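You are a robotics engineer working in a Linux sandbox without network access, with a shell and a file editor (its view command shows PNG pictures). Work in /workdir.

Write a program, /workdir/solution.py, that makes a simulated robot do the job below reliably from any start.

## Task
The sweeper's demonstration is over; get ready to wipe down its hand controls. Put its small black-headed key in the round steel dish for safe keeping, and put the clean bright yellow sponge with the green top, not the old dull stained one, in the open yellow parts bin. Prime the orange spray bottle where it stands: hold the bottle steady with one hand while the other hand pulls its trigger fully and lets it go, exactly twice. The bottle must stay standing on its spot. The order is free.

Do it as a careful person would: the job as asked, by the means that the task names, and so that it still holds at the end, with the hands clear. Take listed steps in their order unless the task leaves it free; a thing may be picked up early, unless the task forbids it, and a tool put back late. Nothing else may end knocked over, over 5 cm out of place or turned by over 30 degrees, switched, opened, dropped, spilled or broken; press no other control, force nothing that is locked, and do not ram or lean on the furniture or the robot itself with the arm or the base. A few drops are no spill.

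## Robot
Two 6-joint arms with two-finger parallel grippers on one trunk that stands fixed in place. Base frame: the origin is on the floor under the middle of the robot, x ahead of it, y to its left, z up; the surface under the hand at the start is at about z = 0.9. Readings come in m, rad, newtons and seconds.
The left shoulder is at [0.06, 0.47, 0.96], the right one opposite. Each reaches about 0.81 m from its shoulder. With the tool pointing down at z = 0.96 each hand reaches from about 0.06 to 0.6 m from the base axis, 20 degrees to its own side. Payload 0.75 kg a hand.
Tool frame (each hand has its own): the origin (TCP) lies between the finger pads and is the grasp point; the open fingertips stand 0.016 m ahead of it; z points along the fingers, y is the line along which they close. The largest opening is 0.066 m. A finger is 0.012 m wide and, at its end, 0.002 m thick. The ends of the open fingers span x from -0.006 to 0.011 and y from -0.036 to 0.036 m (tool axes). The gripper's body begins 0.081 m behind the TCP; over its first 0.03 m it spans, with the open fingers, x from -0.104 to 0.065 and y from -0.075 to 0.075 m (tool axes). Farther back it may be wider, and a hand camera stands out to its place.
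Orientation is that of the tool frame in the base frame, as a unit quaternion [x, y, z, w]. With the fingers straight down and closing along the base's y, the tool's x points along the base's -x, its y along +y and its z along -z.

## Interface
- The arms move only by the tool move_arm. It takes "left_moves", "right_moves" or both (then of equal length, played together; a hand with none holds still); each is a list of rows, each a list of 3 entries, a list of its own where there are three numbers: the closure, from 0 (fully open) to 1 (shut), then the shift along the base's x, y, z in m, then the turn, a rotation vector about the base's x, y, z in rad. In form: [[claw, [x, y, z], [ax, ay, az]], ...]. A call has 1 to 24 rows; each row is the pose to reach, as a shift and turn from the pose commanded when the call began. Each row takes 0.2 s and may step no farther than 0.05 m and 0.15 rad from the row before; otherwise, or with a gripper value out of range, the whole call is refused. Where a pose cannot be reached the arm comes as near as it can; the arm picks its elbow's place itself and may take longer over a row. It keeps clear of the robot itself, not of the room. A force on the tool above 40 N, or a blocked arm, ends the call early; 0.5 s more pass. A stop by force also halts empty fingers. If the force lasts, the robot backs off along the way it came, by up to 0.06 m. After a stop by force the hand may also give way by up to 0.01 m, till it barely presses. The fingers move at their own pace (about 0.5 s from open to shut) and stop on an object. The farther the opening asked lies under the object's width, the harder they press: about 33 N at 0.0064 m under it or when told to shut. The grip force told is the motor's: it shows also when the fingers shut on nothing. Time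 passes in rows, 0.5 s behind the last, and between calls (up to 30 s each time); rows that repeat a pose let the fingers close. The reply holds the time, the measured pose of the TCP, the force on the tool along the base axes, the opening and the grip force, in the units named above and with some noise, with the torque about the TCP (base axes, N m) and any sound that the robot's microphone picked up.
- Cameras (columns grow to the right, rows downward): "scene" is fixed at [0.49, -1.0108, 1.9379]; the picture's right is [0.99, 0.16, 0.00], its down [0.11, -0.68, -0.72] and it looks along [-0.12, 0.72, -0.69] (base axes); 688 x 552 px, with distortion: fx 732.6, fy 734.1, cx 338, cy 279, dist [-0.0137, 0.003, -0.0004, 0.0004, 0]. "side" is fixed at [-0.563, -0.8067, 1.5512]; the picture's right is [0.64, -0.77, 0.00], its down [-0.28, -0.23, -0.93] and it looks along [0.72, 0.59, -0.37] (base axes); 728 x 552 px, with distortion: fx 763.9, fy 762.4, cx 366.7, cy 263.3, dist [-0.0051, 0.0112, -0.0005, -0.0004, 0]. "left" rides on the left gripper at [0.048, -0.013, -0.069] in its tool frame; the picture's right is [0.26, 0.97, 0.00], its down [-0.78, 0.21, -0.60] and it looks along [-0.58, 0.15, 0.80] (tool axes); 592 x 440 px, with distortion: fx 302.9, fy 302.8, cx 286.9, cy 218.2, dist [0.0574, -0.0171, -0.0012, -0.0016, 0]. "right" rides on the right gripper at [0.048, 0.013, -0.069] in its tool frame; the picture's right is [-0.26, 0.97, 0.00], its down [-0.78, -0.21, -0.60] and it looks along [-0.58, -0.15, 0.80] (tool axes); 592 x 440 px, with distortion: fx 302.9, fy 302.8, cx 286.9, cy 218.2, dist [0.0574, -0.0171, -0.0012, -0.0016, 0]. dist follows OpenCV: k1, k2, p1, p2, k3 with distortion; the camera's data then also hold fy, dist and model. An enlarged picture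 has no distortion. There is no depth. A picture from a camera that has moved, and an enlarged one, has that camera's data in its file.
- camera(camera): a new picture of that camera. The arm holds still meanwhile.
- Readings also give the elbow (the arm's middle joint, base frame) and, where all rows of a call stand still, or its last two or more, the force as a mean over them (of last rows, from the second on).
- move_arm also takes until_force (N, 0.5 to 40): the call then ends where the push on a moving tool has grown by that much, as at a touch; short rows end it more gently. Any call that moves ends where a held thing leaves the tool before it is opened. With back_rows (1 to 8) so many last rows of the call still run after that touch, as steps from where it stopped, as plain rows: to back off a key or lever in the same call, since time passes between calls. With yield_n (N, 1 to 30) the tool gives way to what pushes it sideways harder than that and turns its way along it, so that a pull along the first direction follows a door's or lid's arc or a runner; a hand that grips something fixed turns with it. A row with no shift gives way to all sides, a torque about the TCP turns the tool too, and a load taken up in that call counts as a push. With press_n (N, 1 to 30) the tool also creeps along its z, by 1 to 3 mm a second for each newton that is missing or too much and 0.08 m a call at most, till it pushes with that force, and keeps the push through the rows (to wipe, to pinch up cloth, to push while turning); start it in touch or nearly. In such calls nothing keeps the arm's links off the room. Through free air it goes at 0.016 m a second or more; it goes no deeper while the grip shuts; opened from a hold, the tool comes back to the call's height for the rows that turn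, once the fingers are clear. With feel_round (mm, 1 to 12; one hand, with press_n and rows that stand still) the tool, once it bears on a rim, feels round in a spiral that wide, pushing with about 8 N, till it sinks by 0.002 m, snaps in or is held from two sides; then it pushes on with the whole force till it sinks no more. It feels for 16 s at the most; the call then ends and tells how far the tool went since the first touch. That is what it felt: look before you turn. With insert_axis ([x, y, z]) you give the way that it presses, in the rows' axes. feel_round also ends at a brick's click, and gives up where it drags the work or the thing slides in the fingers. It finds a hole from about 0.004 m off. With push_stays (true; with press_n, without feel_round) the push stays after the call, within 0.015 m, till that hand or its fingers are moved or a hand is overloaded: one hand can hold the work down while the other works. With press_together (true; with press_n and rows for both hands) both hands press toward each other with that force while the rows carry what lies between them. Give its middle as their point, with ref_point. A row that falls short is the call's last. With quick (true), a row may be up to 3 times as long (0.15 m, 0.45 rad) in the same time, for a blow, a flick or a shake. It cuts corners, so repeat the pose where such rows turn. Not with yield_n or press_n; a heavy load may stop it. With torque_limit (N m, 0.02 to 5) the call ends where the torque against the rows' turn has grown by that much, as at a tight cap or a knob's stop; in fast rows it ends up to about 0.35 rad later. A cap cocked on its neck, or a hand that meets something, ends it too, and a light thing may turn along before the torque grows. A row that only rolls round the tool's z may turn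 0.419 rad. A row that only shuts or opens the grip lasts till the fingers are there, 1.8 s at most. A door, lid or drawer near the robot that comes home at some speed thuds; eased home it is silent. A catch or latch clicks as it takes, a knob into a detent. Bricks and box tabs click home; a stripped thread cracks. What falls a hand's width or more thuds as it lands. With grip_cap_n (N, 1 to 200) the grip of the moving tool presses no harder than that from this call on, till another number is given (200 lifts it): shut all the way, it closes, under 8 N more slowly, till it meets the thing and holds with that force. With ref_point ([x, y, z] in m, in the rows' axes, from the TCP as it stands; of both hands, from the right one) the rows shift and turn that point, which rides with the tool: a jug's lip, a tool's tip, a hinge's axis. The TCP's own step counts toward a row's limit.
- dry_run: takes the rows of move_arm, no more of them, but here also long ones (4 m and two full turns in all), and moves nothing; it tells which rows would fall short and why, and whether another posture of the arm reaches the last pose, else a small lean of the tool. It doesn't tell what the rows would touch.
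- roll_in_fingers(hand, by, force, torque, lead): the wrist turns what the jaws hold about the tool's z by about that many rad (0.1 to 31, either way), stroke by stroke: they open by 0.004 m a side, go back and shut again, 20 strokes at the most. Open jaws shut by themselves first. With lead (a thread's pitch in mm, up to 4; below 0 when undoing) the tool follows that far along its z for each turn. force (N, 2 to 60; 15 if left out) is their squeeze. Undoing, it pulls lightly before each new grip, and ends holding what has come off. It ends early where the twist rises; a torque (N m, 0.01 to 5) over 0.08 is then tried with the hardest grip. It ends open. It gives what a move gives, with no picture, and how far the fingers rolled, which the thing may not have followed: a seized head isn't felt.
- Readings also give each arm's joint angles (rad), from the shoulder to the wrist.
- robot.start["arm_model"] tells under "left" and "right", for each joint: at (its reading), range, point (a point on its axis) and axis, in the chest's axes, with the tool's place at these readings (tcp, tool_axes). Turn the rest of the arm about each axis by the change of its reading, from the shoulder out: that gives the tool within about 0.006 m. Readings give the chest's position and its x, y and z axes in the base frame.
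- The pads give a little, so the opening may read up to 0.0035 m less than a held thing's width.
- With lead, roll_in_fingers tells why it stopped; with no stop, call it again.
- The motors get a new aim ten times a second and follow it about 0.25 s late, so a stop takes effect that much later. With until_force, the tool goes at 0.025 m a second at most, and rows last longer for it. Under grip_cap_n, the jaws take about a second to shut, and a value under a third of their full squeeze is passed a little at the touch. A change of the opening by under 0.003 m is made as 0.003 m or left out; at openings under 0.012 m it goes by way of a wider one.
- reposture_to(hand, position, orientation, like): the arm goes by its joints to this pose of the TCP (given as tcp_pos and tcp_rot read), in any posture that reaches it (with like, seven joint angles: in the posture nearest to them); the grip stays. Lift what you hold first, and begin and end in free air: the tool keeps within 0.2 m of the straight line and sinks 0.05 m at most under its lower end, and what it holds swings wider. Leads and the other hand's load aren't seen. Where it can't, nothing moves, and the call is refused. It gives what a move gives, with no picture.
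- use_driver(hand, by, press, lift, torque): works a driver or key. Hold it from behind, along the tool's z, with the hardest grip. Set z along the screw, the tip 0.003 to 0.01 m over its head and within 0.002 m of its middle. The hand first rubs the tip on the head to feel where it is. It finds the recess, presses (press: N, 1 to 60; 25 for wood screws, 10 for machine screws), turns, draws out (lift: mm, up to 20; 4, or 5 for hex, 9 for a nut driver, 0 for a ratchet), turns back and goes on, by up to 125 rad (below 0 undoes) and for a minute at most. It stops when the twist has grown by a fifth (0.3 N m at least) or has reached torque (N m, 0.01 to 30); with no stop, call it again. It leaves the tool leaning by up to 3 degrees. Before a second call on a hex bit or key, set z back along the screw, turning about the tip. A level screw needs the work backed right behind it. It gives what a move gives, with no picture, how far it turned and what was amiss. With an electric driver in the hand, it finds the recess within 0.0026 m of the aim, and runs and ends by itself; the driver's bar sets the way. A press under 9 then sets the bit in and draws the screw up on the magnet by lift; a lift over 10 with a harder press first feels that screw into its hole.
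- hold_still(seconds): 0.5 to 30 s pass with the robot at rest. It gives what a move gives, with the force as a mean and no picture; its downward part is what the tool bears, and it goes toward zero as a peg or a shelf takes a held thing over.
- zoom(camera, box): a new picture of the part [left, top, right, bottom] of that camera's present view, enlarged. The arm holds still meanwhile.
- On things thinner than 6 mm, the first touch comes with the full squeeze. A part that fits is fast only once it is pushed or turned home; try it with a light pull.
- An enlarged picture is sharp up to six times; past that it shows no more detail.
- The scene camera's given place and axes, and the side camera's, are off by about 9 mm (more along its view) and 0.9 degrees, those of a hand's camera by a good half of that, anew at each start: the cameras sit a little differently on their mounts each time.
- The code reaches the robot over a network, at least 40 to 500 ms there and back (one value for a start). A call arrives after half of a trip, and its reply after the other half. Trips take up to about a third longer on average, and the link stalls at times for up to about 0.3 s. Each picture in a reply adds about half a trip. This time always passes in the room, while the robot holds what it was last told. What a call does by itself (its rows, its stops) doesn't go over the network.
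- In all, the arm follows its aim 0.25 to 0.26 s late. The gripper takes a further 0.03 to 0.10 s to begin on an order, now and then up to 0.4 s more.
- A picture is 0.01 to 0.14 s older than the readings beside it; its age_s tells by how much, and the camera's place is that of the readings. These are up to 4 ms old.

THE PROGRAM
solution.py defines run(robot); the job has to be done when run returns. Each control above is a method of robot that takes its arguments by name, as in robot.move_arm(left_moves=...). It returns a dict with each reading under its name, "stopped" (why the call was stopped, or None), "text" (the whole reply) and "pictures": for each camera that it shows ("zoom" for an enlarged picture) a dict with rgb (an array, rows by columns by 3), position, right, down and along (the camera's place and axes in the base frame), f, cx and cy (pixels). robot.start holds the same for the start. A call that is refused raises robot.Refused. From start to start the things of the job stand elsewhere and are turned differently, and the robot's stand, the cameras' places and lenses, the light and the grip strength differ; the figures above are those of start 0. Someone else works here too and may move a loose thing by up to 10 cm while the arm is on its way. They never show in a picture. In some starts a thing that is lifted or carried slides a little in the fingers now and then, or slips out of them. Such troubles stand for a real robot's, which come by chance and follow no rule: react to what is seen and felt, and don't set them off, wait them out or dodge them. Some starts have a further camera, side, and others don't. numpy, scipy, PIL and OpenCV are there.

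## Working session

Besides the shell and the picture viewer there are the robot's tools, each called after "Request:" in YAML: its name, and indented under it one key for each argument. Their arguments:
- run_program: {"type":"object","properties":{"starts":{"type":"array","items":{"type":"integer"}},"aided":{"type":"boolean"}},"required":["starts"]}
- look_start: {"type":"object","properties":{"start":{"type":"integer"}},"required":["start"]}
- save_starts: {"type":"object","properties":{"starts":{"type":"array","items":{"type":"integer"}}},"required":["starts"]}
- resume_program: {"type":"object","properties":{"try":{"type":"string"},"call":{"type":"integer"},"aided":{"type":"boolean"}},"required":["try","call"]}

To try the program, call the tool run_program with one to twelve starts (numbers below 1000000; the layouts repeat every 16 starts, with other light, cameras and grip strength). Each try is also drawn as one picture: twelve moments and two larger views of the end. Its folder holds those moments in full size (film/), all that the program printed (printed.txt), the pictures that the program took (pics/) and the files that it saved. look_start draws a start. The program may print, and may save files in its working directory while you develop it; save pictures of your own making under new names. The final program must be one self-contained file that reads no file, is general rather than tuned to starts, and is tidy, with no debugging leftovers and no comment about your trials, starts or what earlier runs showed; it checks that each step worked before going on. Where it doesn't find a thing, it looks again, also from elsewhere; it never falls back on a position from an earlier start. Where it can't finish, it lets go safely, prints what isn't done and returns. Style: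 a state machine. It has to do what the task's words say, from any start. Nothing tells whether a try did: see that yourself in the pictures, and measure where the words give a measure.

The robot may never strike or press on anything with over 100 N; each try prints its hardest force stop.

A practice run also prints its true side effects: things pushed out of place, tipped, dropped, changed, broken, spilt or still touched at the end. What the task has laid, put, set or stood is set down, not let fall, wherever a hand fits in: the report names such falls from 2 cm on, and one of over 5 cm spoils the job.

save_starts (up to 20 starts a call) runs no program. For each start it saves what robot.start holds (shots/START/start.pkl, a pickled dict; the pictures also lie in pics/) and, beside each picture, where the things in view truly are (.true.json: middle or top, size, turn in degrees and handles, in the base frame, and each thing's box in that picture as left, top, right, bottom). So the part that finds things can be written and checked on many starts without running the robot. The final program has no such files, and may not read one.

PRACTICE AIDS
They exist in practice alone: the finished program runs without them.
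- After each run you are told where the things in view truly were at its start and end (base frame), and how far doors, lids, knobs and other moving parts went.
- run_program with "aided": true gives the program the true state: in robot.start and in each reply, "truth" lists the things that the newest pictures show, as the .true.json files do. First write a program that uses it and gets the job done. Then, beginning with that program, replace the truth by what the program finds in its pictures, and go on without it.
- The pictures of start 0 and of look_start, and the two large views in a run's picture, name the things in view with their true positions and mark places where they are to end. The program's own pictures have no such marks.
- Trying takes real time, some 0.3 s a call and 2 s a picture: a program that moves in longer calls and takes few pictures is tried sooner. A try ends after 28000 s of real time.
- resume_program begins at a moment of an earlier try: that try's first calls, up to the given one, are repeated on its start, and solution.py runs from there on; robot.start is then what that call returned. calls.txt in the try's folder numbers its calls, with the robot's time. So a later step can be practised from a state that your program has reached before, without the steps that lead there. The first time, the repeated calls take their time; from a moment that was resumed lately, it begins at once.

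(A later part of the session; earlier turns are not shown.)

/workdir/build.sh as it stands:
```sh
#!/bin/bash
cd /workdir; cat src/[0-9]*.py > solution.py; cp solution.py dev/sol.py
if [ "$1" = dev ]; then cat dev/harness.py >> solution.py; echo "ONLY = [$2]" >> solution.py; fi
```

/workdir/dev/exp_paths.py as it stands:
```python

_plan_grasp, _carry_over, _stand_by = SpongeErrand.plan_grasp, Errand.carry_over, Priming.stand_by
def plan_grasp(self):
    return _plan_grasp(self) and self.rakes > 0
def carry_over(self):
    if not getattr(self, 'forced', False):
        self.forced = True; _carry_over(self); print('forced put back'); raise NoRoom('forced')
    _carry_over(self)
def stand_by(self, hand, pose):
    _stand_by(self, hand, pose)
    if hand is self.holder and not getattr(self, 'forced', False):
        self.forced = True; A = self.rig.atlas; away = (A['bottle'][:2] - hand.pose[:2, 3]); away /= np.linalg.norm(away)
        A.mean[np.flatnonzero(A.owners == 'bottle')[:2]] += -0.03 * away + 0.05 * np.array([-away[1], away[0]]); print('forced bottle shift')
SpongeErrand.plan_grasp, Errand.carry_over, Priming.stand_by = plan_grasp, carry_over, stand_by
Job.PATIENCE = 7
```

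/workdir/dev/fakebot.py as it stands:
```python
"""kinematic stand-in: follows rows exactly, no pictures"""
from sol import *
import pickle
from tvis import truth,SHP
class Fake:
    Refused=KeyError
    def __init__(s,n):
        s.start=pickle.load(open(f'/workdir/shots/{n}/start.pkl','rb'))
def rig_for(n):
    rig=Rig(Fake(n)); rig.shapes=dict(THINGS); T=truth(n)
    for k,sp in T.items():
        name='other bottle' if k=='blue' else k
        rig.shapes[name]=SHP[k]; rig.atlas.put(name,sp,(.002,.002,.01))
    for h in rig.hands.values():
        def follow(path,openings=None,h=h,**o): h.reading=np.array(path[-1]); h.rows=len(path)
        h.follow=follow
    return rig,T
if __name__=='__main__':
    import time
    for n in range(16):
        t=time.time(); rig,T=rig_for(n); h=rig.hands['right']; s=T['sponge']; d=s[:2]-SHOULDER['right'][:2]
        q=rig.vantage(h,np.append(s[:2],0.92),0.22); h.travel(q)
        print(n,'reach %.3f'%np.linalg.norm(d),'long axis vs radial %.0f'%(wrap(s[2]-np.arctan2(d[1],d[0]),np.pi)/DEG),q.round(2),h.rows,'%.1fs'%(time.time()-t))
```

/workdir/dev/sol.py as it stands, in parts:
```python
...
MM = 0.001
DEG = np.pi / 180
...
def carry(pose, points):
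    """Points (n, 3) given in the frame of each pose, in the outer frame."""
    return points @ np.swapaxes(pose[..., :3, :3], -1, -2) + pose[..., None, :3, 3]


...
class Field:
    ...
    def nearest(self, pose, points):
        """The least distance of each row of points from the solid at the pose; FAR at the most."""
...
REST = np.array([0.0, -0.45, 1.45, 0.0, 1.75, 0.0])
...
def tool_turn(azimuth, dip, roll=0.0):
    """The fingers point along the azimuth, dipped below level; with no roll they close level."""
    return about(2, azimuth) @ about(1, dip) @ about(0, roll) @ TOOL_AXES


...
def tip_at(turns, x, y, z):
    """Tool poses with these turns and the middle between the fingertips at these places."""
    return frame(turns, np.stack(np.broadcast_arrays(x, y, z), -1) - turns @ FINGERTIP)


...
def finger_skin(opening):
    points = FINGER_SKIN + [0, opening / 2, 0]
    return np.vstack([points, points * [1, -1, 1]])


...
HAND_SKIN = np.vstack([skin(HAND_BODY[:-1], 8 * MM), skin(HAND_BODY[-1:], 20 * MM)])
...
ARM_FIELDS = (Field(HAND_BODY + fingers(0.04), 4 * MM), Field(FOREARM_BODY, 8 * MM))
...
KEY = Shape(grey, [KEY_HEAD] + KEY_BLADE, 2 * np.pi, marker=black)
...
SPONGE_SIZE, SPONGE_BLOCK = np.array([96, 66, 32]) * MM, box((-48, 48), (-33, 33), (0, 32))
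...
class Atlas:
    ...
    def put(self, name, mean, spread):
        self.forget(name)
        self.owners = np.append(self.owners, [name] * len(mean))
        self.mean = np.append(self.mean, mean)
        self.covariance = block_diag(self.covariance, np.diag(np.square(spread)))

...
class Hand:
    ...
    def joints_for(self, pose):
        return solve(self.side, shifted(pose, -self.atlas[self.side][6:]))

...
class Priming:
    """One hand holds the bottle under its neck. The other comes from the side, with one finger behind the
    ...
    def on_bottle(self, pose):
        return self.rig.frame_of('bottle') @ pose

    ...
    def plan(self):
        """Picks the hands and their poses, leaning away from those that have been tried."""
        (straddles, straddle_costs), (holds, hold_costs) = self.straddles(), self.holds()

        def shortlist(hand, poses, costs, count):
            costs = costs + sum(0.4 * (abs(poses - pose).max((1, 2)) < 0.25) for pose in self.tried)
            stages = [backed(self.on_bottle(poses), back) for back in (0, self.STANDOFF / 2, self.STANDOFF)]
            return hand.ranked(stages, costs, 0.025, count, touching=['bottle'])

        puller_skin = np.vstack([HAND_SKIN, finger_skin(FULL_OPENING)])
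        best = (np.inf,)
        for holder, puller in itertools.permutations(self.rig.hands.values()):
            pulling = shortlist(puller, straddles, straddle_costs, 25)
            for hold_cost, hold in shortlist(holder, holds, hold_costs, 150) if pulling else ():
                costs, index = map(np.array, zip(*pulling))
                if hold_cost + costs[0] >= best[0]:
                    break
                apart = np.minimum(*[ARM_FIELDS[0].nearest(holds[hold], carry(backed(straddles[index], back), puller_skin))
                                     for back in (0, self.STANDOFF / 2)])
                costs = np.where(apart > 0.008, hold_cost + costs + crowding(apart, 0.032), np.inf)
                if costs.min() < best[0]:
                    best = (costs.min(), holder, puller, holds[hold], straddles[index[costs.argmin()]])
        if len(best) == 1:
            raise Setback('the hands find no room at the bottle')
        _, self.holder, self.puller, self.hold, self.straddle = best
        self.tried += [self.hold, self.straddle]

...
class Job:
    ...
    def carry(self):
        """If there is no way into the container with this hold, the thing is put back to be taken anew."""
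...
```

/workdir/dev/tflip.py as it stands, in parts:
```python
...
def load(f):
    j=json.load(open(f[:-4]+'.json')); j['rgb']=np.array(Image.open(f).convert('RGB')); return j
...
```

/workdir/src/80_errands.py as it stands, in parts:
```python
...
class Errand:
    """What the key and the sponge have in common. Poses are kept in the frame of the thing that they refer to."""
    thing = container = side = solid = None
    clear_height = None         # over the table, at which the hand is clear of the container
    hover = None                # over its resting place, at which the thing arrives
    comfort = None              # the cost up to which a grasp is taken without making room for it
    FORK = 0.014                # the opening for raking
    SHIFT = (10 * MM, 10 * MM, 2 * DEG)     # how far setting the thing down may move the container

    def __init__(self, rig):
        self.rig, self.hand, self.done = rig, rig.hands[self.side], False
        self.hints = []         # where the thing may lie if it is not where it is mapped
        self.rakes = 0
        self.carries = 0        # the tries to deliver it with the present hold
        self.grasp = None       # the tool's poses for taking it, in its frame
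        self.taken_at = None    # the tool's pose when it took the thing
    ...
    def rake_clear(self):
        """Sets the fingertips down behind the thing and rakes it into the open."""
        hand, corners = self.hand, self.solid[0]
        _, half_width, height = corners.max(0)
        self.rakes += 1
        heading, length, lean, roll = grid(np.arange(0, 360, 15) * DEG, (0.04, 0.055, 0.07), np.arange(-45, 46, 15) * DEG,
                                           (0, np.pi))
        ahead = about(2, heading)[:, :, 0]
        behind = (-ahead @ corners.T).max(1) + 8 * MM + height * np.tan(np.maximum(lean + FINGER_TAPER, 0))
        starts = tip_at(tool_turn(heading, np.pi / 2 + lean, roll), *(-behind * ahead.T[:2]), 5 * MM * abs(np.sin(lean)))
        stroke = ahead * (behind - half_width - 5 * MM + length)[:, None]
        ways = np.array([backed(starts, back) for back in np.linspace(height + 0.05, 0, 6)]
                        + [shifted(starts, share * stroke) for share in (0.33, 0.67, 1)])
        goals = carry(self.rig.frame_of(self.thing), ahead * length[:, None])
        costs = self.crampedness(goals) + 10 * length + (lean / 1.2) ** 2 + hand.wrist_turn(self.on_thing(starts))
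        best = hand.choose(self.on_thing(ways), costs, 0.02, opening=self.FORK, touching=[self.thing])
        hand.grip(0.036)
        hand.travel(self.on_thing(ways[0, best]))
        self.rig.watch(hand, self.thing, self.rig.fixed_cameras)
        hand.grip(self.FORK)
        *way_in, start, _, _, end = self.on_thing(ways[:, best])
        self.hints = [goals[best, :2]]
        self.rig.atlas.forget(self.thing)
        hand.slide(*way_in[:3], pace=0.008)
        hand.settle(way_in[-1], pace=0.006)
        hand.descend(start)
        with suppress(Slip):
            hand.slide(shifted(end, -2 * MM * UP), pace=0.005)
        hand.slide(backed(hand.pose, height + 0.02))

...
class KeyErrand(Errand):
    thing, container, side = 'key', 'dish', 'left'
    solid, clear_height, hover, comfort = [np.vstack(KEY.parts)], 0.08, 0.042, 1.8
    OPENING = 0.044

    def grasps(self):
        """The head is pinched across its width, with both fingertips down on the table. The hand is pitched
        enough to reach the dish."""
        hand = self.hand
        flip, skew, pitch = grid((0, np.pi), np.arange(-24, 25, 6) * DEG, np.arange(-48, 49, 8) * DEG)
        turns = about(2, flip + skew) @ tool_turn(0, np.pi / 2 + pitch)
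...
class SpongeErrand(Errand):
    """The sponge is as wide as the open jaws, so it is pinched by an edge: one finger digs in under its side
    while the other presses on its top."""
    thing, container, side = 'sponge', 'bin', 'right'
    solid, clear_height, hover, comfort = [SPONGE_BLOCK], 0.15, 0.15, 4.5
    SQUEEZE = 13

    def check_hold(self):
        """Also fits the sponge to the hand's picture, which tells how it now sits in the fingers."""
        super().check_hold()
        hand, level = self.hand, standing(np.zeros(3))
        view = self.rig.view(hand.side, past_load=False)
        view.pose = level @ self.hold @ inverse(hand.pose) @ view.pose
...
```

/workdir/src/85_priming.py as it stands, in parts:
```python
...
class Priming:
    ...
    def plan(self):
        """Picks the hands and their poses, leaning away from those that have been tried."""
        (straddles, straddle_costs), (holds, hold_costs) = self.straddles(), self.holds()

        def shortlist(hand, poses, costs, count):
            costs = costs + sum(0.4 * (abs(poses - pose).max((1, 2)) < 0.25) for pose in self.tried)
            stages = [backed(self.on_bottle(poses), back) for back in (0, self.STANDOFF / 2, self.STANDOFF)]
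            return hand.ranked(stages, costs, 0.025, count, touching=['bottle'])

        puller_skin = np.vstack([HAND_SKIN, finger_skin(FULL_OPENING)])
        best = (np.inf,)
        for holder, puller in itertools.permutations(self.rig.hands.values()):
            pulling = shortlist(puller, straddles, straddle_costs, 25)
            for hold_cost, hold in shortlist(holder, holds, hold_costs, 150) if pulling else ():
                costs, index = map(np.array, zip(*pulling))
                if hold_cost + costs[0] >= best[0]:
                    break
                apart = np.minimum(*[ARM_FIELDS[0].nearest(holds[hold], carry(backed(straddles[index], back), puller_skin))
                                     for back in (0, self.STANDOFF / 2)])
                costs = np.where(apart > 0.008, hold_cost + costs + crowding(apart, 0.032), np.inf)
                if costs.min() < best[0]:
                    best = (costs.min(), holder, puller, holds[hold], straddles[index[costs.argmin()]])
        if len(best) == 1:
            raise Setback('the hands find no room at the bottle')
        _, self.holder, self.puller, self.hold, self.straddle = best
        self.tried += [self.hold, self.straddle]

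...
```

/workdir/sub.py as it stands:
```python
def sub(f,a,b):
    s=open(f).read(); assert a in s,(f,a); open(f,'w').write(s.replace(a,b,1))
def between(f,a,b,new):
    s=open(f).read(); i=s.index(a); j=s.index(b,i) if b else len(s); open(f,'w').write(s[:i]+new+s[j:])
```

```bash
cd /workdir && python3 - <<'EOF'
import pickle,numpy as np
log=pickle.load(open('runs/035_start0/log.pkl','rb'))
n,k,r=log[96]
print(r['text'][:1200])
for row in k['right_moves'][:8]: print(np.round(row[1],4))
EOF
for s in 11 14 3 5 9; do awk '/== MAKE_ROOM Sponge/{p=1} p{print; n++} /== CHOOSE/{if(p)exit}' runs/035_start$s/trace.txt | grep "rows" | tail -5 | cut -c1-150; echo; done
```

```text
clock: 108.2
left_tcp_pos: [0.305, 0.4656, 1.2322]
left_tcp_rot: [0.026, 0.984, -0.008, 0.173]
left_force: [-1.1, 0.3, -3.5]
left_torque: [-0.06, -0.28, -0.05]
left_gripper_width: 0.0656
left_grip_force: 0.0
left_joint angles: [-0.002, -0.443, 0.0, 1.438, 0.024, 1.798, -0.044]
left_elbow: [-0.0151, 0.4702, 1.2571]
right_tcp_pos: [0.2852, -0.1313, 0.9095]
right_tcp_rot: [-0.165, 0.986, -0.022, -0.008]
right_force: [3.2, 4.3, 4.0]
right_torque: [-0.1, 0.18, -0.08]
right_gripper_width: 0.0144
right_grip_force: 1.6
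right_joint angles: [0.993, 0.284, 0.0, 1.707, -0.019, 1.192, 0.668]
right_elbow: [0.137, -0.3521, 1.2312]
right joints allow a turn about the tool's z of: [2.269, -3.665]
chest position: [-0.0, 0.0003, 0.96]
chest axes: [[1.0, 0.0, 0.0001], [0.0, 1.0, 0.0001], [-0.0001, -0.0001, 1.0]]
stops so far: 1, the hardest at 40 N
stopped in row 5 (right hand): the force on the tool passed its limit at 40 N (the readings are from after the stop); the commanded pose is now the measured one
[0.0088 0.0041 0.0047]
[0.0134 0.0055 0.0047]
[0.018  0.0069 0.0047]
[0.0226 0.0083 0.0047]
[0.0272 0.0097 0.0047]
[0.0318 0.0111 0.0047]
[0.0364 0.0125 0.0047]
[0.041  0.0139 0.0047]
  #139 r 14 rows tcp [ 0.538 -0.121  1.128] w 16.3 g 11 F 23 q [ 0.69  0.41  0.93 -0.21  1.13 -0.97]  
  #141 r 14 rows tcp [ 0.539 -0.035  0.96 ] w 16.3 g 10 F 16 q [ 0.87  0.77  0.86 -0.5   1.05 -0.15]  
  #143 r 7 rows tcp [ 0.54  -0.036  0.929] w 16.3 g 11 F 22 q [ 0.86  0.82  0.85 -0.49  1.05 -0.17]  
  #144 r 2 rows tcp [ 0.544 -0.039  0.931] w 65.3 g 0 F 10 q [ 0.85  0.82  0.85 -0.49  1.05 -0.17]  
  #145 r 7 rows tcp [ 0.537 -0.043  1.038] w 66.0 g 0 F 8 q [ 0.86  0.64  0.86 -0.49  1.05 -0.17]  

  #106 r 5 rows tcp [ 0.532 -0.144  0.92 ] w 13.9 g 1 F 21 q [ 0.7   0.52  1.39 -0.39  0.8   0.63]  
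  #107 r 14 rows tcp [ 0.596 -0.127  0.919] w 13.9 g 0 F 33 q [ 0.65  0.75  0.98 -0.3   0.95  0.48]  
  #108 r 5 rows tcp [ 0.575 -0.138  0.958] w 13.9 g 0 F 27 q [ 0.66  0.63  1.07 -0.31  0.99  0.49]  
  #109 r 2 rows tcp [ 0.574 -0.139  0.958] w 66.0 g 0 F 15 q [ 0.66  0.63  1.07 -0.31  1.    0.49]  
  #110 r 5 rows tcp [ 0.569 -0.143  1.047] w 66.0 g 0 F 16 q [ 0.66  0.48  1.08 -0.31  0.99  0.5 ]  

  #130 r 2 rows tcp [ 0.518 -0.166  0.915] w 13.6 g 0 F 22 q [ 0.71  0.5   1.42 -0.44  0.91  1.12]  
  #131 r 14 rows tcp [ 0.58  -0.168  0.915] w 14.1 g 0 F 26 q [ 0.62  0.67  1.13 -0.35  0.98  0.96]  
  #132 r 5 rows tcp [ 0.559 -0.177  0.947] w 14.1 g 0 F 22 q [ 0.63  0.57  1.18 -0.35  1.05  0.96]  
  #133 r 2 rows tcp [ 0.557 -0.178  0.947] w 66.0 g 0 F 19 q [ 0.64  0.57  1.19 -0.35  1.06  0.96]  
  #134 r 5 rows tcp [ 0.553 -0.181  1.042] w 66.0 g 0 F 14 q [ 0.63  0.4   1.18 -0.35  1.06  0.96]  

  #109 r 18 rows tcp [ 0.487 -0.203  0.916] w 14.1 g 0 F 19 q [ 0.56  0.56  1.23 -0.01  1.35  0.68]  
  #110 r 4 rows tcp [ 0.508 -0.206  0.916] w 14.1 g 0 F 23 q [ 0.54  0.63  1.11 -0.01  1.4   0.65]  
  #111 r 5 rows tcp [ 0.513 -0.21   0.965] w 14.1 g 0 F 8 q [ 0.53  0.62  0.96 -0.02  1.57  0.65]  
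  #112 r 2 rows tcp [ 0.514 -0.21   0.968] w 65.7 g 0 F 12 q [ 0.53  0.62  0.96 -0.02  1.57  0.65]  
  #113 r 5 rows tcp [ 0.506 -0.214  1.052] w 65.7 g 0 F 10 q [ 0.53  0.46  0.96 -0.02  1.56  0.65]  

  #91 r 5 rows tcp [ 0.456 -0.102  0.915] w 14.0 g 0 F 15 q [ 0.77  0.52  1.32 -0.05  1.04  0.19]  
  #92 r 12 rows tcp [ 0.499 -0.067  0.915] w 14.0 g 0 F 29 q [ 0.75  0.74  0.95 -0.04  1.19  0.17]  
  #93 r 5 rows tcp [ 0.49  -0.074  0.963] w 14.0 g 0 F 8 q [ 0.76  0.67  0.91 -0.04  1.3   0.17]  
  #94 r 2 rows tcp [ 0.49  -0.074  0.964] w 65.5 g 0 F 11 q [ 0.76  0.67  0.91 -0.04  1.3   0.17]  
  #95 r 5 rows tcp [ 0.485 -0.077  1.046] w 65.5 g 0 F 8 q [ 0.76  0.53  0.9  -0.03  1.31  0.17]  
```

```bash
cd /workdir && python3 - <<'EOF'
from sub import *
f='src/80_errands.py'
sub(f,'''    FORK = 0.014                # the opening for raking
''','''    skim = None                 # over the table, at which the fingertips rake it
    FORK = 0.014                # the opening for raking
''')
sub(f,'''        starts = tip_at(tool_turn(heading, np.pi / 2 + lean, roll), *(-behind * ahead.T[:2]), 5 * MM * abs(np.sin(lean)))
''','''        starts = tip_at(tool_turn(heading, np.pi / 2 + lean, roll), *(-behind * ahead.T[:2]),
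                        self.skim + 5 * MM * abs(np.sin(lean)))
''')
sub(f,"solid, clear_height, hover, comfort = [np.vstack(KEY.parts)], 0.08, 0.042, 1.8","solid, clear_height, hover, comfort, skim = [np.vstack(KEY.parts)], 0.08, 0.042, 1.8, 0.0")
sub(f,"solid, clear_height, hover, comfort = [SPONGE_BLOCK], 0.15, 0.15, 4.5","solid, clear_height, hover, comfort, skim = [SPONGE_BLOCK], 0.15, 0.15, 4.5, 0.012")
EOF
cat dev/tplan.py; cat dev/trand.py; grep -n "PLAN_PRIMING\|HOLD_BOTTLE\|setback" runs/035_start11/trace.txt
```

```text
"""plans everything on true maps with a kinematic stand-in"""
import sys,time,traceback
from fakebot import *
import sol
def dry(n,T2=None):
    rig,T=rig_for(n); out=[]
    if T2:
        for k,sp in T2.items(): rig.atlas.put(k,sp,(.002,.002,.01))
    rig.watch=lambda *a: None; rig.glance=lambda: None; rig.picture=lambda *a: None; SpongeErrand.check_hold=lambda s:True; SpongeErrand.clings=lambda s:False
    def view(cam,*a,**k):
        v=View(dict(rgb=np.full((440,592,3),(150,117,82),np.uint8),f=300,cx=296,cy=220,right=[1,0,0],down=[0,-1,0],along=[0,0,-1],position=[.45,0,2.5])); return v
    rig.view=view
    def grip(self,o,force=200): self.opening=o; self.width=max(o,self.obj); self.squeeze=20 if o<self.obj else 0
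    Hand.grip=grip
    R=Hand.ranked
    def ranked(self,stages,costs,margin,count=1,**c):
        f=R(self,stages,costs,margin,count,**c)
        if f and count==1 and len(stages)>1:
            q=self.joints_for(np.array(stages)[:,f[0][1]]); out.append('%.1f/%.1f c%.0f e%.2f'%(f[0][0],costs[f[0][1]],self.clearance(q,**c).min()*1000,q[:,2].min()))
        return f
    Hand.ranked=ranked; t=time.time()
    for E,side,w in ((KeyErrand,'left',.025),(SpongeErrand,"right",.026)):
        e=E(rig); h=e.hand=rig.hands[side]; h.obj=w
        try:
            for nm in (e.container,e.thing):
                sh=rig.shapes[nm]; rig.face(h,carry(rig.frame_of(nm),sh.bounds),0.14+0.9*sh.extent)
            while not e.plan_grasp():
                sp=rig.atlas[e.thing]; sh=rig.shapes[e.thing]; h.obj=0; e.rake_clear(); out.append('DRAG %s'%((e.hints[0]-sp[:2])*1000).round()); e.let_go(); h.obj=w
                rig.atlas.put(e.thing,np.append(e.hints[0],sp[2]),(.002,.002,.01))
                if e.rakes>3: raise Setback('drags')
            e.pick(); e.carry_over(); h.obj=0; h.check=1; e.check_hold=lambda:None; e.set_down(); e.let_go()
        except Setback as s: out.append(str(s))
        h.load=[]; h.reading=REST.copy(); out.append('|')
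    p=Priming(rig)
    try:
        p.plan(); az=lambda P:np.arctan2(P[1,2],P[0,2])/DEG; dip=lambda P:-np.arcsin(P[2,2])/DEG
        ap=ARM_FIELDS[0].nearest(p.hold,carry(p.straddle,np.vstack([HAND_SKIN,finger_skin(.066)])))
        out.append('pull %s az %.0f dip %.0f cam %s; hold az %.0f dip %.0f z %.0f cam %s apart %.0f'%(p.puller.side[0],az(p.straddle),dip(p.straddle),'du'[int(p.straddle[2,0]>0)],az(p.hold),dip(p.hold),p.hold[2,3]*1000,'du'[int(p.hold[2,0]>0)],ap*1000))
        p.holder.obj=.037; p.puller.obj=.05; p.take_hold(); p.reach_trigger(); out.append('e%.2f %.2f w%.2f %.2f'%(p.puller.joints[2],p.holder.joints[2],p.puller.joints[4],p.holder.joints[4])); p.pull(); p.release(); p.let_go()
        for h in rig.hands.values(): h.follow(h.route(REST))
    except Setback as s: out.append(str(s))
    Hand.ranked=R
    print(n,*out,'%.1fs'%(time.time()-t))
if __name__=='__main__':
    for n in map(int,sys.argv[1:]): dry(n)
"""dry planning with one thing moved by up to 10 cm"""
from tplan import *
import tplan
rng=np.random.default_rng(int(sys.argv[1]))
for k in range(int(sys.argv[2])):
    n=k%16; T=truth(n); name=sys.argv[3] if len(sys.argv)>3 else rng.choice(['bottle','bin','dish','key','sponge'])
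    R=dict(bottle=.06,bin=.13,dish=.078,key=.03,sponge=.055,blue=.06)
    for _ in range(99):
        a=rng.uniform(0,2*np.pi); sp=T[name]+[*(rng.uniform(.05,.1)*np.array([np.cos(a),np.sin(a)])),rng.uniform(-.3,.3)]
        if sp[0]<.63 and sp[0]>.33 and all(np.linalg.norm(sp[:2]-T[o][:2])>R[o]+R[name] for o in T if o!=name): break
    else: continue
    print(name,sp.round(2),end=' '); dry(n,{name:sp})
209:!! setback
487:!! setback
623:== PLAN_PRIMING Priming at call 215, 258 s
672:!! setback
676:== PLAN_PRIMING Priming at call 229, 281 s
726:== HOLD_BOTTLE Priming at call 243, 304 s
770:!! setback
786:== PLAN_PRIMING Priming at call 263, 334 s
866:== HOLD_BOTTLE Priming at call 287, 378 s
```

```bash
cd /workdir && sed -i 's/rig\.shapes\[\([a-z.]*\)\]/THINGS[\1]/g' dev/tplan.py && cat dev/fakebot.py && sed -n 660,675p runs/035_start11/trace.txt | cut -c1-190; sed -n 716,728p runs/035_start11/trace.txt | cut -c1-190; sed -n 755,786p runs/035_start11/trace.txt | cut -c1-190
```

```text
"""kinematic stand-in: follows rows exactly, no pictures"""
from sol import *
import pickle
from tvis import truth,SHP
class Fake:
    Refused=KeyError
    def __init__(s,n):
        s.start=pickle.load(open(f'/workdir/shots/{n}/start.pkl','rb'))
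def rig_for(n):
    rig=Rig(Fake(n)); rig.shapes=dict(THINGS); T=truth(n)
    for k,sp in T.items():
        name='other bottle' if k=='blue' else k
        rig.shapes[name]=SHP[k]; rig.atlas.put(name,sp,(.002,.002,.01))
    for h in rig.hands.values():
        def follow(path,openings=None,h=h,**o): h.reading=np.array(path[-1]); h.rows=len(path)
        h.follow=follow
    return rig,T
if __name__=='__main__':
    import time
    for n in range(16):
        t=time.time(); rig,T=rig_for(n); h=rig.hands['right']; s=T['sponge']; d=s[:2]-SHOULDER['right'][:2]
        q=rig.vantage(h,np.append(s[:2],0.92),0.22); h.travel(q)
        print(n,'reach %.3f'%np.linalg.norm(d),'long axis vs radial %.0f'%(wrap(s[2]-np.arctan2(d[1],d[0]),np.pi)/DEG),q.round(2),h.rows,'%.1fs'%(time.time()-t))
     bottle 0.94 1.00 301 [0.2 0.0 -0.1|0.0 -0.1 -0.3] at 0.517 0.155 125 chi [0]
     bin 0.89 1.00 497 [-0.1 -0.5 0.1|-0.0 0.0 0.1] at 0.554 -0.243 -102 chi [0]
     other bottle 0.72 0.99 166 [0.1 0.3 -0.2|-0.0 0.0 0.9] at 0.778 -0.376 26 chi [0]
  #228 r 14 rows tcp [ 0.303 -0.476  1.228] w 65.6 g 0 F 13 q [ 0.01 -0.44  1.45 -0.05  1.81 -0.05]  
  #229 camera scene ([0.538, -0.246, 0.92], None, None)
     dish 0.99 1.00 227 [0.0 -0.0 0.0|0.0 0.0 0.7] at 0.563 0.465 -0 chi [0]
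     bottle 0.95 1.00 305 [0.5 0.3 -0.1|0.0 -0.1 0.3] at 0.517 0.156 126 chi [0]
     bin 0.90 1.00 499 [0.0 -0.6 0.1|-0.0 0.0 0.0] at 0.554 -0.243 -102 chi [0]
     other bottle 0.70 0.98 163 [0.0 0.6 -0.2|-0.0 0.0 0.9] at 0.778 -0.375 26 chi [0]
     plan none
     plan left cost 0.14 own 0.01 clear [50. 50. 50.] q [-0.98  0.43  1.49  1.63  1.4   1.21] 0.1s
     plan right cost 6.61 own 0.00 clear [46. 46. 46.] q [ 0.99  0.96  0.6  -1.53  0.2  -1.62] 0.0s
!! setback
== RECOVER Priming at call 229, 281 s
== LET_GO Priming at call 229, 281 s
== CHOOSE Priming at call 229, 281 s
  #242 r 14 rows tcp [ 0.302 -0.476  1.229] w 65.6 g 0 F 12 q [ 0.03 -0.44  1.45 -0.06  1.81 -0.04]  
  #243 camera scene ([0.538, -0.246, 0.92], None, None)
     dish 0.99 1.00 227 [-0.0 -0.0 0.0|0.0 0.0 0.8] at 0.563 0.465 -0 chi [0]
     bottle 0.96 1.00 308 [0.4 0.2 -0.1|0.0 -0.1 0.3] at 0.517 0.156 126 chi [0]
     bin 0.89 1.00 499 [0.1 -0.4 0.1|-0.0 0.0 0.0] at 0.554 -0.243 -102 chi [0]
     other bottle 0.70 0.98 163 [0.1 0.5 -0.2|-0.0 0.0 0.8] at 0.778 -0.376 26 chi [0]
     plan right cost 14.01 own 0.91 clear [50. 48. 44.] q [ 1.04  1.06  0.42 -1.64  0.32 -1.53] 0.1s
     plan left cost 0.16 own 0.02 clear [46. 50. 50.] q [-0.98  0.66  1.17  1.56  1.6  -1.83] 2.2s
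     plan left cost 0.14 own 0.01 clear [50. 50. 50.] q [-0.98  0.44  1.49  1.63  1.4   1.21] 0.3s
     plan right cost 6.45 own 0.00 clear [46. 46. 46.] q [ 0.99  0.96  0.6  -1.54  0.2  -1.6 ] 0.3s
== HOLD_BOTTLE Priming at call 243, 304 s
  #244 r 2 rows tcp [ 0.301 -0.477  1.229] w 65.6 g 0 F 5 q [ 0.02 -0.45  1.45 -0.06  1.81 -0.04]  
  #245 r 15 rows tcp [ 0.482 -0.457  1.233] w 65.6 g 0 F 14 q [ 0.39 -0.07  1.36 -0.86  1.4  -0.3 ]  
     other bottle 0.70 0.98 163 [0.0 0.4 -0.2|-0.0 0.0 0.8] at 0.779 -0.376 26 chi [0]
  #255 l 16 rows tcp [0.484 0.225 1.046] w 65.8 g 0 F 13 q [-0.19  0.22  2.09 -2.07  1.16  2.49]  
  #256 camera scene ([0.538, -0.246, 0.92], None, None)
     dish 0.98 1.00 226 [-0.1 -0.1 0.0|0.0 0.0 0.8] at 0.563 0.465 -0 chi [0]
     bottle 0.89 0.86 247 [-0.2 0.2 -0.0|0.0 -0.0 -0.5] at 0.517 0.155 125 chi [0]
     bin 0.89 1.00 494 [-0.0 -0.4 0.1|-0.0 0.0 0.0] at 0.554 -0.243 -102 chi [0]
     other bottle 0.70 0.98 163 [0.1 0.4 -0.2|-0.0 0.0 0.8] at 0.779 -0.376 26 chi [0]
  #257 camera left ([0.538, -0.246, 0.92], None, None)
     bottle 0.72 0.29 575 [-1.4 3.6 -2.0|0.2 0.2 0.3] at 0.516 0.159 126 chi [0]
  #258 l 5 rows tcp [0.534 0.241 1.044] w 65.8 g 0 F 14 q [-0.13  0.34  1.9  -1.98  1.16  2.39]  
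     settle miss (tool) [-0.3 -0.5  0.1]
  #259 camera left ([0.538, -0.246, 0.92], None, None)
     (bottle? 0.00 0.10 10 in sight 0.88)
     (bin? None in sight 0.12)
     (other bottle? 0.22 0.45 76 in sight 0.77)
!! setback
== RECOVER Priming at call 259, 331 s
== LET_GO Priming at call 259, 331 s
  #260 l 2 rows tcp [0.535 0.241 1.044] w 65.8 g 0 F 6 q [-0.13  0.34  1.9  -1.98  1.15  2.38]  
  #261 l 6 rows tcp [0.513 0.281 1.043] w 65.8 g 0 F 15 q [-0.02  0.28  2.01 -1.93  1.25  2.4 ]  
  #262 camera left ([0.538, -0.246, 0.92], None, None)
     bottle 0.80 0.23 360 [-32.8 -48.3 -0.1|0.3 0.2 0.6] at 0.516 0.156 126 chi [207] GATED
     (bin? None in sight 0.12)
     (other bottle? 0.06 0.45 42 in sight 0.75)
  #263 camera scene ([0.538, -0.246, 0.92], None, None)
     dish 0.94 0.99 214 [-0.4 0.4 0.1|0.0 0.0 0.8] at 0.563 0.466 -0 chi [0]
     (bottle? 0.08 0.94 36 in sight 0.99)
     bottle 0.92 0.88 260 [-31.3 -48.7 0.1|0.0 -0.1 -3.0] at 0.517 0.156 123 chi [110, 0]
     bin 0.91 1.00 506 [0.0 -0.4 0.2|-0.0 0.0 0.0] at 0.554 -0.243 -102 chi [0]
     other bottle 0.70 0.98 163 [0.0 0.4 -0.2|-0.0 0.0 0.7] at 0.779 -0.376 26 chi [0]
== CHOOSE Priming at call 263, 334 s
== PLAN_PRIMING Priming at call 263, 334 s
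```

```bash
cd /workdir && ./build.sh dev >/dev/null && cat > dev/tprime.py <<'EOF'
import sys,time,inspect,textwrap
from fakebot import *
import sol
src=textwrap.dedent(inspect.getsource(Priming.plan)).replace('straddle_costs, 25)','straddle_costs, COUNT)').replace('    _, self.holder','    self.cost, self.holder')
exec(src,sol.__dict__); Priming.plan=sol.plan
az=lambda P:np.arctan2(P[1,2],P[0,2])/DEG; dip=lambda P:-np.arcsin(P[2,2])/DEG
def one(n,d=(0,0,0)):
    for count in (25,240):
        sol.COUNT=count; rig,T=rig_for(n); rig.atlas.put('bottle',T['bottle']+d,(.002,.002,.01))
        for h in rig.hands.values(): h.reading=REST.copy()
        p=Priming(rig); t=time.time()
        try:
            p.plan(); ap=ARM_FIELDS[0].nearest(p.hold,carry(p.straddle,np.vstack([HAND_SKIN,finger_skin(.066)])))
            print(n,np.round(d,3),count,'cost %.2f pull %s az %.0f dip %.0f; hold az %.0f dip %.0f z %.0f apart %.0f'%(p.cost,p.puller.side[0],az(p.straddle),dip(p.straddle),az(p.hold),dip(p.hold),p.hold[2,3]*1000,ap*1000),p.puller.joints_for(p.on_bottle(p.straddle)).round(2),p.holder.joints_for(p.on_bottle(p.hold)).round(2),'%.1fs'%(time.time()-t),flush=True)
        except Setback as s: print(n,d,count,s)
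if __name__=='__main__':
    for n in range(16): one(n)
    for d in ((.006,.006,0),(.012,.012,0),(.02,.02,.1),(0,.03,-.2)): one(11,d)
EOF
cd dev && timeout 550 python3 tprime.py
```

```text
0 [0 0 0] 25 cost 1.84 pull r az -96 dip 6; hold az 180 dip -0 z 138 apart 23 [ 0.91  0.6   1.12 -1.62  0.52  1.69] [-0.61  0.68  1.3  -2.22  0.61  2.32] 1.3s
0 [0 0 0] 240 cost 1.84 pull r az -96 dip 6; hold az 180 dip -0 z 138 apart 23 [ 0.91  0.6   1.12 -1.62  0.52  1.69] [-0.61  0.68  1.3  -2.22  0.61  2.32] 2.3s
1 [0 0 0] 25 cost 2.47 pull r az -90 dip 6; hold az 180 dip -0 z 138 apart 24 [ 0.94  0.45  1.37  1.94  0.37 -2.01] [-1.1   0.21  2.1   2.13  1.04 -2.47] 1.6s
1 [0 0 0] 240 cost 2.47 pull r az -90 dip 6; hold az 180 dip -0 z 138 apart 24 [ 0.94  0.45  1.37  1.94  0.37 -2.01] [-1.1   0.21  2.1   2.13  1.04 -2.47] 4.4s
2 [0 0 0] 25 cost 1.59 pull l az -102 dip 12; hold az -10 dip -0 z 150 apart 23 [-1.06  0.4   1.38  1.45  1.05 -1.7 ] [ 0.62  0.79  1.05  1.74  1.02 -1.88] 1.9s
2 [0 0 0] 240 cost 1.58 pull l az -108 dip 18; hold az -10 dip -0 z 162 apart 20 [-1.02  0.34  1.4   1.31  0.91 -1.55] [0.62 0.78 1.03 1.72 1.02 1.29] 4.1s
3 [0 0 0] 25 cost 1.05 pull l az -102 dip 6; hold az 0 dip 10 z 139 apart 29 [-0.48  0.61  1.11 -1.56  0.86  1.67] [ 0.93  0.65  1.22 -1.77  0.5  -1.26] 0.7s
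3 [0 0 0] 240 cost 1.05 pull l az -102 dip 6; hold az 0 dip 10 z 139 apart 29 [-0.48  0.61  1.11 -1.56  0.86  1.67] [ 0.93  0.65  1.22 -1.77  0.5  -1.26] 1.4s
4 [0 0 0] 25 cost 2.78 pull r az 90 dip -0; hold az -30 dip -0 z 162 apart 16 [ 0.37  0.77  0.89  1.6   1.27 -1.66] [-0.98  0.74  1.09  2.    0.58  1.07] 1.4s
4 [0 0 0] 240 cost 2.78 pull r az 90 dip -0; hold az -30 dip -0 z 162 apart 16 [ 0.37  0.77  0.89  1.6   1.27 -1.66] [-0.98  0.74  1.09  2.    0.58  1.07] 2.1s
5 [0 0 0] 25 cost 1.86 pull r az 102 dip 24; hold az -10 dip -0 z 162 apart 22 [ 0.83  0.63  0.87 -0.18  0.5   0.19] [-0.5   0.52  1.49 -2.02  0.83 -0.95] 1.5s
5 [0 0 0] 240 cost 1.86 pull r az 102 dip 24; hold az -10 dip -0 z 162 apart 22 [ 0.83  0.63  0.87 -0.18  0.5   0.19] [-0.5   0.52  1.49 -2.02  0.83 -0.95] 2.8s
6 [0 0 0] 25 cost 1.65 pull r az -96 dip 6; hold az 180 dip -0 z 138 apart 23 [ 0.69  0.45  1.37  1.71  0.71 -1.84] [-1.1   0.56  1.52  1.85  1.1  -2.14] 1.8s
6 [0 0 0] 240 cost 1.65 pull r az -96 dip 6; hold az 180 dip -0 z 138 apart 23 [ 0.69  0.45  1.37  1.71  0.71 -1.84] [-1.1   0.56  1.52  1.85  1.1  -2.14] 4.7s
7 [0 0 0] 25 cost 2.03 pull l az 102 dip 18; hold az -170 dip -0 z 150 apart 23 [-0.5   0.32  1.45 -1.3   0.62  1.46] [ 1.01  0.86  0.91 -1.85  0.63  1.91] 1.4s
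7 [0 0 0] 240 cost 2.03 pull l az 102 dip 18; hold az -170 dip -0 z 150 apart 23 [-0.5   0.32  1.45 -1.3   0.62  1.46] [ 1.01  0.86  0.91 -1.85  0.63  1.91] 1.9s
8 [0 0 0] 25 cost 1.74 pull l az 96 dip 6; hold az 180 dip -0 z 138 apart 22 [-0.97  0.62  1.08  1.56  0.75 -1.65] [ 0.58  0.73  1.2   1.99  0.75 -2.12] 1.8s
8 [0 0 0] 240 cost 1.74 pull l az 96 dip 6; hold az 180 dip -0 z 138 apart 22 [-0.97  0.62  1.08  1.56  0.75 -1.65] [ 0.58  0.73  1.2   1.99  0.75 -2.12] 2.7s
9 [0 0 0] 25 cost 1.06 pull r az 102 dip 6; hold az 0 dip 10 z 139 apart 29 [ 0.86  0.23  1.72  2.06  0.51 -2.17] [-1.22  0.18  1.99  1.95  0.81  0.89] 1.5s
9 [0 0 0] 240 cost 1.06 pull r az 102 dip 6; hold az 0 dip 10 z 139 apart 29 [ 0.86  0.23  1.72  2.06  0.51 -2.17] [-1.22  0.18  1.99  1.95  0.81  0.89] 3.4s
10 [0 0 0] 25 cost 3.87 pull l az -102 dip 6; hold az 40 dip -0 z 162 apart 23 [-0.21  0.49  1.31 -1.48  1.51  1.79] [ 1.07  0.9   0.79 -1.91  0.36 -1.21] 0.7s
10 [0 0 0] 240 cost 3.87 pull l az -102 dip 6; hold az 40 dip -0 z 162 apart 23 [-0.21  0.49  1.31 -1.48  1.51  1.79] [ 1.07  0.9   0.79 -1.91  0.36 -1.21] 0.9s
11 [0 0 0] 25 cost 8.22 pull r az -84 dip -6; hold az 170 dip -0 z 138 apart 18 [ 1.05  0.95  0.62 -1.9   0.33  1.88] [-0.35  0.32  1.92 -2.15  0.97  2.43] 1.0s
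11 [0 0 0] 240 cost 6.74 pull l az 120 dip -6; hold az -60 dip -0 z 174 apart 16 [-0.23  0.72  1.06 -1.63  1.78 -1.38] [ 0.87  0.91  0.73  1.82  0.29 -1.83] 1.3s
12 [0 0 0] 25 cost 3.55 pull l az 90 dip 12; hold az 180 dip 10 z 139 apart 16 [-0.82  0.68  0.92  1.12  0.44 -1.17] [ 0.56  0.83  0.89  1.48  0.59 -1.58] 1.1s
12 [0 0 0] 240 cost 3.55 pull l az 90 dip 12; hold az 180 dip 10 z 139 apart 16 [-0.82  0.68  0.92  1.12  0.44 -1.17] [ 0.56  0.83  0.89  1.48  0.59 -1.58] 1.5s
13 [0 0 0] 25 cost 2.53 pull r az -90 dip 12; hold az -170 dip -0 z 150 apart 18 [ 0.91  0.64  0.99 -1.31  0.72  1.41] [-0.6   0.82  0.99 -1.9   0.64  1.98] 1.2s
13 [0 0 0] 240 cost 2.53 pull r az -90 dip 12; hold az -170 dip -0 z 150 apart 18 [ 0.91  0.64  0.99 -1.31  0.72  1.41] [-0.6   0.82  0.99 -1.9   0.64  1.98] 1.8s
14 [0 0 0] 25 cost 3.16 pull l az 114 dip -6; hold az -80 dip -0 z 174 apart 18 [-0.37  0.81  0.9  -1.71  1.38 -1.41] [ 0.69  0.77  1.01  1.94  0.52 -1.99] 1.2s
14 [0 0 0] 240 cost 3.16 pull l az 114 dip -6; hold az -80 dip -0 z 174 apart 18 [-0.37  0.81  0.9  -1.71  1.38 -1.41] [ 0.69  0.77  1.01  1.94  0.52 -1.99] 2.4s
15 [0 0 0] 25 cost 1.33 pull r az 96 dip 6; hold az 0 dip 10 z 139 apart 24 [ 0.67  0.68  0.98  1.51  0.58 -1.57] [-0.85  0.38  1.69  2.16  0.52  0.84] 1.3s
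15 [0 0 0] 240 cost 1.33 pull r az 96 dip 6; hold az 0 dip 10 z 139 apart 24 [ 0.67  0.68  0.98  1.51  0.58 -1.57] [-0.85  0.38  1.69  2.16  0.52  0.84] 2.3s
11 [0.006 0.006 0.   ] 25 cost 14.11 pull r az -84 dip -6; hold az 170 dip -0 z 138 apart 18 [ 1.04  1.03  0.47 -1.68  0.31  1.65] [-0.33  0.33  1.91 -2.12  0.98  2.41] 0.7s
11 [0.006 0.006 0.   ] 240 cost 9.37 pull l az 120 dip -6; hold az -60 dip -0 z 174 apart 16 [-0.21  0.74  1.02 -1.64  1.79 -1.39] [ 0.87  0.97  0.62  1.63  0.28 -1.64] 0.8s
11 (0.012, 0.012, 0) 25 the hands find no room at the bottle
11 [0.012 0.012 0.   ] 240 cost 14.88 pull l az 120 dip -6; hold az -60 dip -0 z 162 apart 23 [-0.2   0.77  0.98 -1.64  1.8  -1.41] [0.87 1.05 0.5  1.52 0.28 1.63] 0.4s
11 (0.02, 0.02, 0.1) 25 the hands find no room at the bottle
11 (0.02, 0.02, 0.1) 240 the hands find no room at the bottle
11 (0, 0.03, -0.2) 25 the hands find no room at the bottle
11 (0, 0.03, -0.2) 240 the hands find no room at the bottle
```

```bash
cd /workdir && python3 - <<'EOF'
from sub import *
f='src/85_priming.py'
sub(f,'''        def shortlist(hand, poses, costs, count):''','''        def shortlist(hand, poses, costs):''')
sub(f,'''costs, 0.025, count, touching=['bottle'])''','''costs, 0.025, 240, touching=['bottle'])''')
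sub(f,"shortlist(puller, straddles, straddle_costs, 25)","shortlist(puller, straddles, straddle_costs)")
sub(f,"shortlist(holder, holds, hold_costs, 150)","shortlist(holder, holds, hold_costs)")
EOF
./build.sh dev 2; tail -3 solution.py
```

```text
    else: _pull(self)
Priming.pull = pull
ONLY = [2]
```

Request:
run_program:
  starts: [11,27,43,2]
  aided: true

```text
start 11: the program ran to its end; ended at 118 s after 89 calls; force stops 0; side effects: none; picture: runs/036_start11/film.png
truly, at the start (base frame, m): sweeper key middle [0.52, 0.249, 0.903], turned -180.0 degrees; steel parts dish middle [0.557, 0.464, 0.921], turned -149.0 degrees; sponge middle [0.546, -0.036, 0.916]; parts bin middle [0.549, -0.237, 0.962], turned -12.0 degrees; degreaser spray middle [0.51, 0.157, 1.035], turned -54.0 degrees; degreaser spray trigger middle [0.488, 0.187, 1.125], turned to -0.0 degrees (shut 0.0, open 20.0); glass cleaner spray trigger middle [0.736, -0.383, 1.125], turned to -0.0 degrees (shut 0.0, open 20.0)
truly, at the end (base frame, m): sweeper key middle [0.52, 0.249, 0.903], turned -180.0 degrees; steel parts dish middle [0.557, 0.464, 0.921], turned -149.0 degrees; sponge middle [0.546, -0.036, 0.916]; parts bin middle [0.549, -0.237, 0.962], turned -12.0 degrees; degreaser spray middle [0.508, 0.16, 1.035], turned -71.0 degrees; degreaser spray trigger middle [0.497, 0.195, 1.125], turned to -0.0 degrees (shut 0.0, open 20.0)
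truly, parts that move: degreaser spray trigger turns from 0 (shut) to 20 (open) degrees: -0 at the start, -0 to 20 on the way, -0 at the end; glass cleaner spray trigger turns from 0 (shut) to 20 (open) degrees: -0 at the start, -0 to -0 on the way, -0 at the end
The job is done.
max force 29 heard [(53, 'click'), (69, 'click')]

start 27: the program ran to its end; ended at 155 s after 85 calls; force stops 0; side effects: none; picture: runs/036_start27/film.png
truly, at the start (base frame, m): sweeper key middle [0.52, 0.249, 0.903], turned -180.0 degrees; steel parts dish middle [0.557, 0.464, 0.921], turned -149.0 degrees; sponge middle [0.546, -0.036, 0.916]; parts bin middle [0.549, -0.237, 0.962], turned -12.0 degrees; degreaser spray middle [0.51, 0.157, 1.035], turned -54.0 degrees; degreaser spray trigger middle [0.488, 0.187, 1.125], turned to -0.0 degrees (shut 0.0, open 20.0); glass cleaner spray trigger middle [0.736, -0.383, 1.125], turned to -0.0 degrees (shut 0.0, open 20.0)
truly, at the end (base frame, m): sweeper key middle [0.52, 0.249, 0.903], turned -180.0 degrees; steel parts dish middle [0.557, 0.464, 0.921], turned -149.0 degrees; sponge middle [0.546, -0.036, 0.916]; parts bin middle [0.549, -0.237, 0.962], turned -12.0 degrees; degreaser spray middle [0.509, 0.16, 1.035], turned -69.0 degrees; degreaser spray trigger middle [0.496, 0.194, 1.125], turned to -0.0 degrees (shut 0.0, open 20.0)
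truly, parts that move: degreaser spray trigger turns from 0 (shut) to 20 (open) degrees: -0 at the start, -0 to 20 on the way, -0 at the end; glass cleaner spray trigger turns from 0 (shut) to 20 (open) degrees: -0 at the start, -0 to -0 on the way, -0 at the end
The job is done.
max force 28 heard [(51, 'click'), (65, 'click')]

start 43: the program ran to its end; ended at 147 s after 90 calls; force stops 0; side effects: none; picture: runs/036_start43/film.png
truly, at the start (base frame, m): sweeper key middle [0.52, 0.249, 0.903], turned -180.0 degrees; steel parts dish middle [0.557, 0.464, 0.921], turned -149.0 degrees; sponge middle [0.546, -0.036, 0.916]; parts bin middle [0.549, -0.237, 0.962], turned -12.0 degrees; degreaser spray middle [0.51, 0.157, 1.035], turned -54.0 degrees; degreaser spray trigger middle [0.488, 0.187, 1.125], turned to -0.0 degrees (shut 0.0, open 20.0); glass cleaner spray trigger middle [0.736, -0.383, 1.125], turned to -0.0 degrees (shut 0.0, open 20.0)
truly, at the end (base frame, m): sweeper key middle [0.52, 0.249, 0.903], turned -180.0 degrees; steel parts dish middle [0.557, 0.464, 0.921], turned -149.0 degrees; sponge middle [0.546, -0.036, 0.916]; parts bin middle [0.549, -0.237, 0.962], turned -12.0 degrees; degreaser spray middle [0.509, 0.159, 1.035], turned -69.0 degrees; degreaser spray trigger middle [0.496, 0.194, 1.125], turned to -0.0 degrees (shut 0.0, open 20.0)
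truly, parts that move: degreaser spray trigger turns from 0 (shut) to 20 (open) degrees: -0 at the start, -0 to 20 on the way, -0 at the end; glass cleaner spray trigger turns from 0 (shut) to 20 (open) degrees: -0 at the start, -0 to -0 on the way, -0 at the end
The job is done.
max force 28 heard [(55, 'click'), (70, 'click')]

start 2: the program ran to its end; ended at 108 s after 82 calls; force stops 0; side effects: none; picture: runs/036_start2/film.png
truly, at the start (base frame, m): sweeper key middle [0.37, 0.099, 0.903], turned -180.0 degrees; steel parts dish middle [0.434, 0.299, 0.921], turned 72.0 degrees; sponge middle [0.402, -0.116, 0.916]; parts bin middle [0.413, -0.347, 0.962], turned 70.0 degrees; degreaser spray middle [0.491, 0.054, 1.035], turned -77.0 degrees; degreaser spray trigger middle [0.483, 0.09, 1.125], turned to -0.0 degrees (shut 0.0, open 20.0); glass cleaner spray trigger middle [0.586, -0.533, 1.125], turned to -0.0 degrees (shut 0.0, open 20.0); glass cleaner spray middle [0.62, -0.52, 1.035], turned 20.0 degrees; measuring jug middle [0.64, 0.52, 0.972], turned -80.0 degrees
truly, at the end (base frame, m): sweeper key middle [0.37, 0.099, 0.903], turned -180.0 degrees; steel parts dish middle [0.434, 0.299, 0.921], turned 72.0 degrees; sponge middle [0.402, -0.116, 0.916]; parts bin middle [0.413, -0.347, 0.962], turned 70.0 degrees; degreaser spray middle [0.493, 0.057, 1.035], turned -76.0 degrees; degreaser spray trigger middle [0.484, 0.093, 1.125], turned to -0.0 degrees (shut 0.0, open 20.0); glass cleaner spray trigger middle [0.586, -0.533, 1.125], turned to -0.0 degrees (shut 0.0, open 20.0); glass cleaner spray middle [0.62, -0.52, 1.035], turned 20.0 degrees; measuring jug middle [0.64, 0.52, 0.972], turned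 -80.0 degrees
truly, parts that move: degreaser spray trigger turns from 0 (shut) to 20 (open) degrees: -0 at the start, -0 to 20 on the way, -0 at the end; glass cleaner spray trigger turns from 0 (shut) to 20 (open) degrees: -0 at the start, -0 to -0 on the way, -0 at the end
The job is done.
max force 26 heard [(50, 'click'), (64, 'click')]
```

```bash
cd /workdir && ./build.sh dev 1 && cat dev/exp_paths.py >> solution.py
```

```text
(no output)
```

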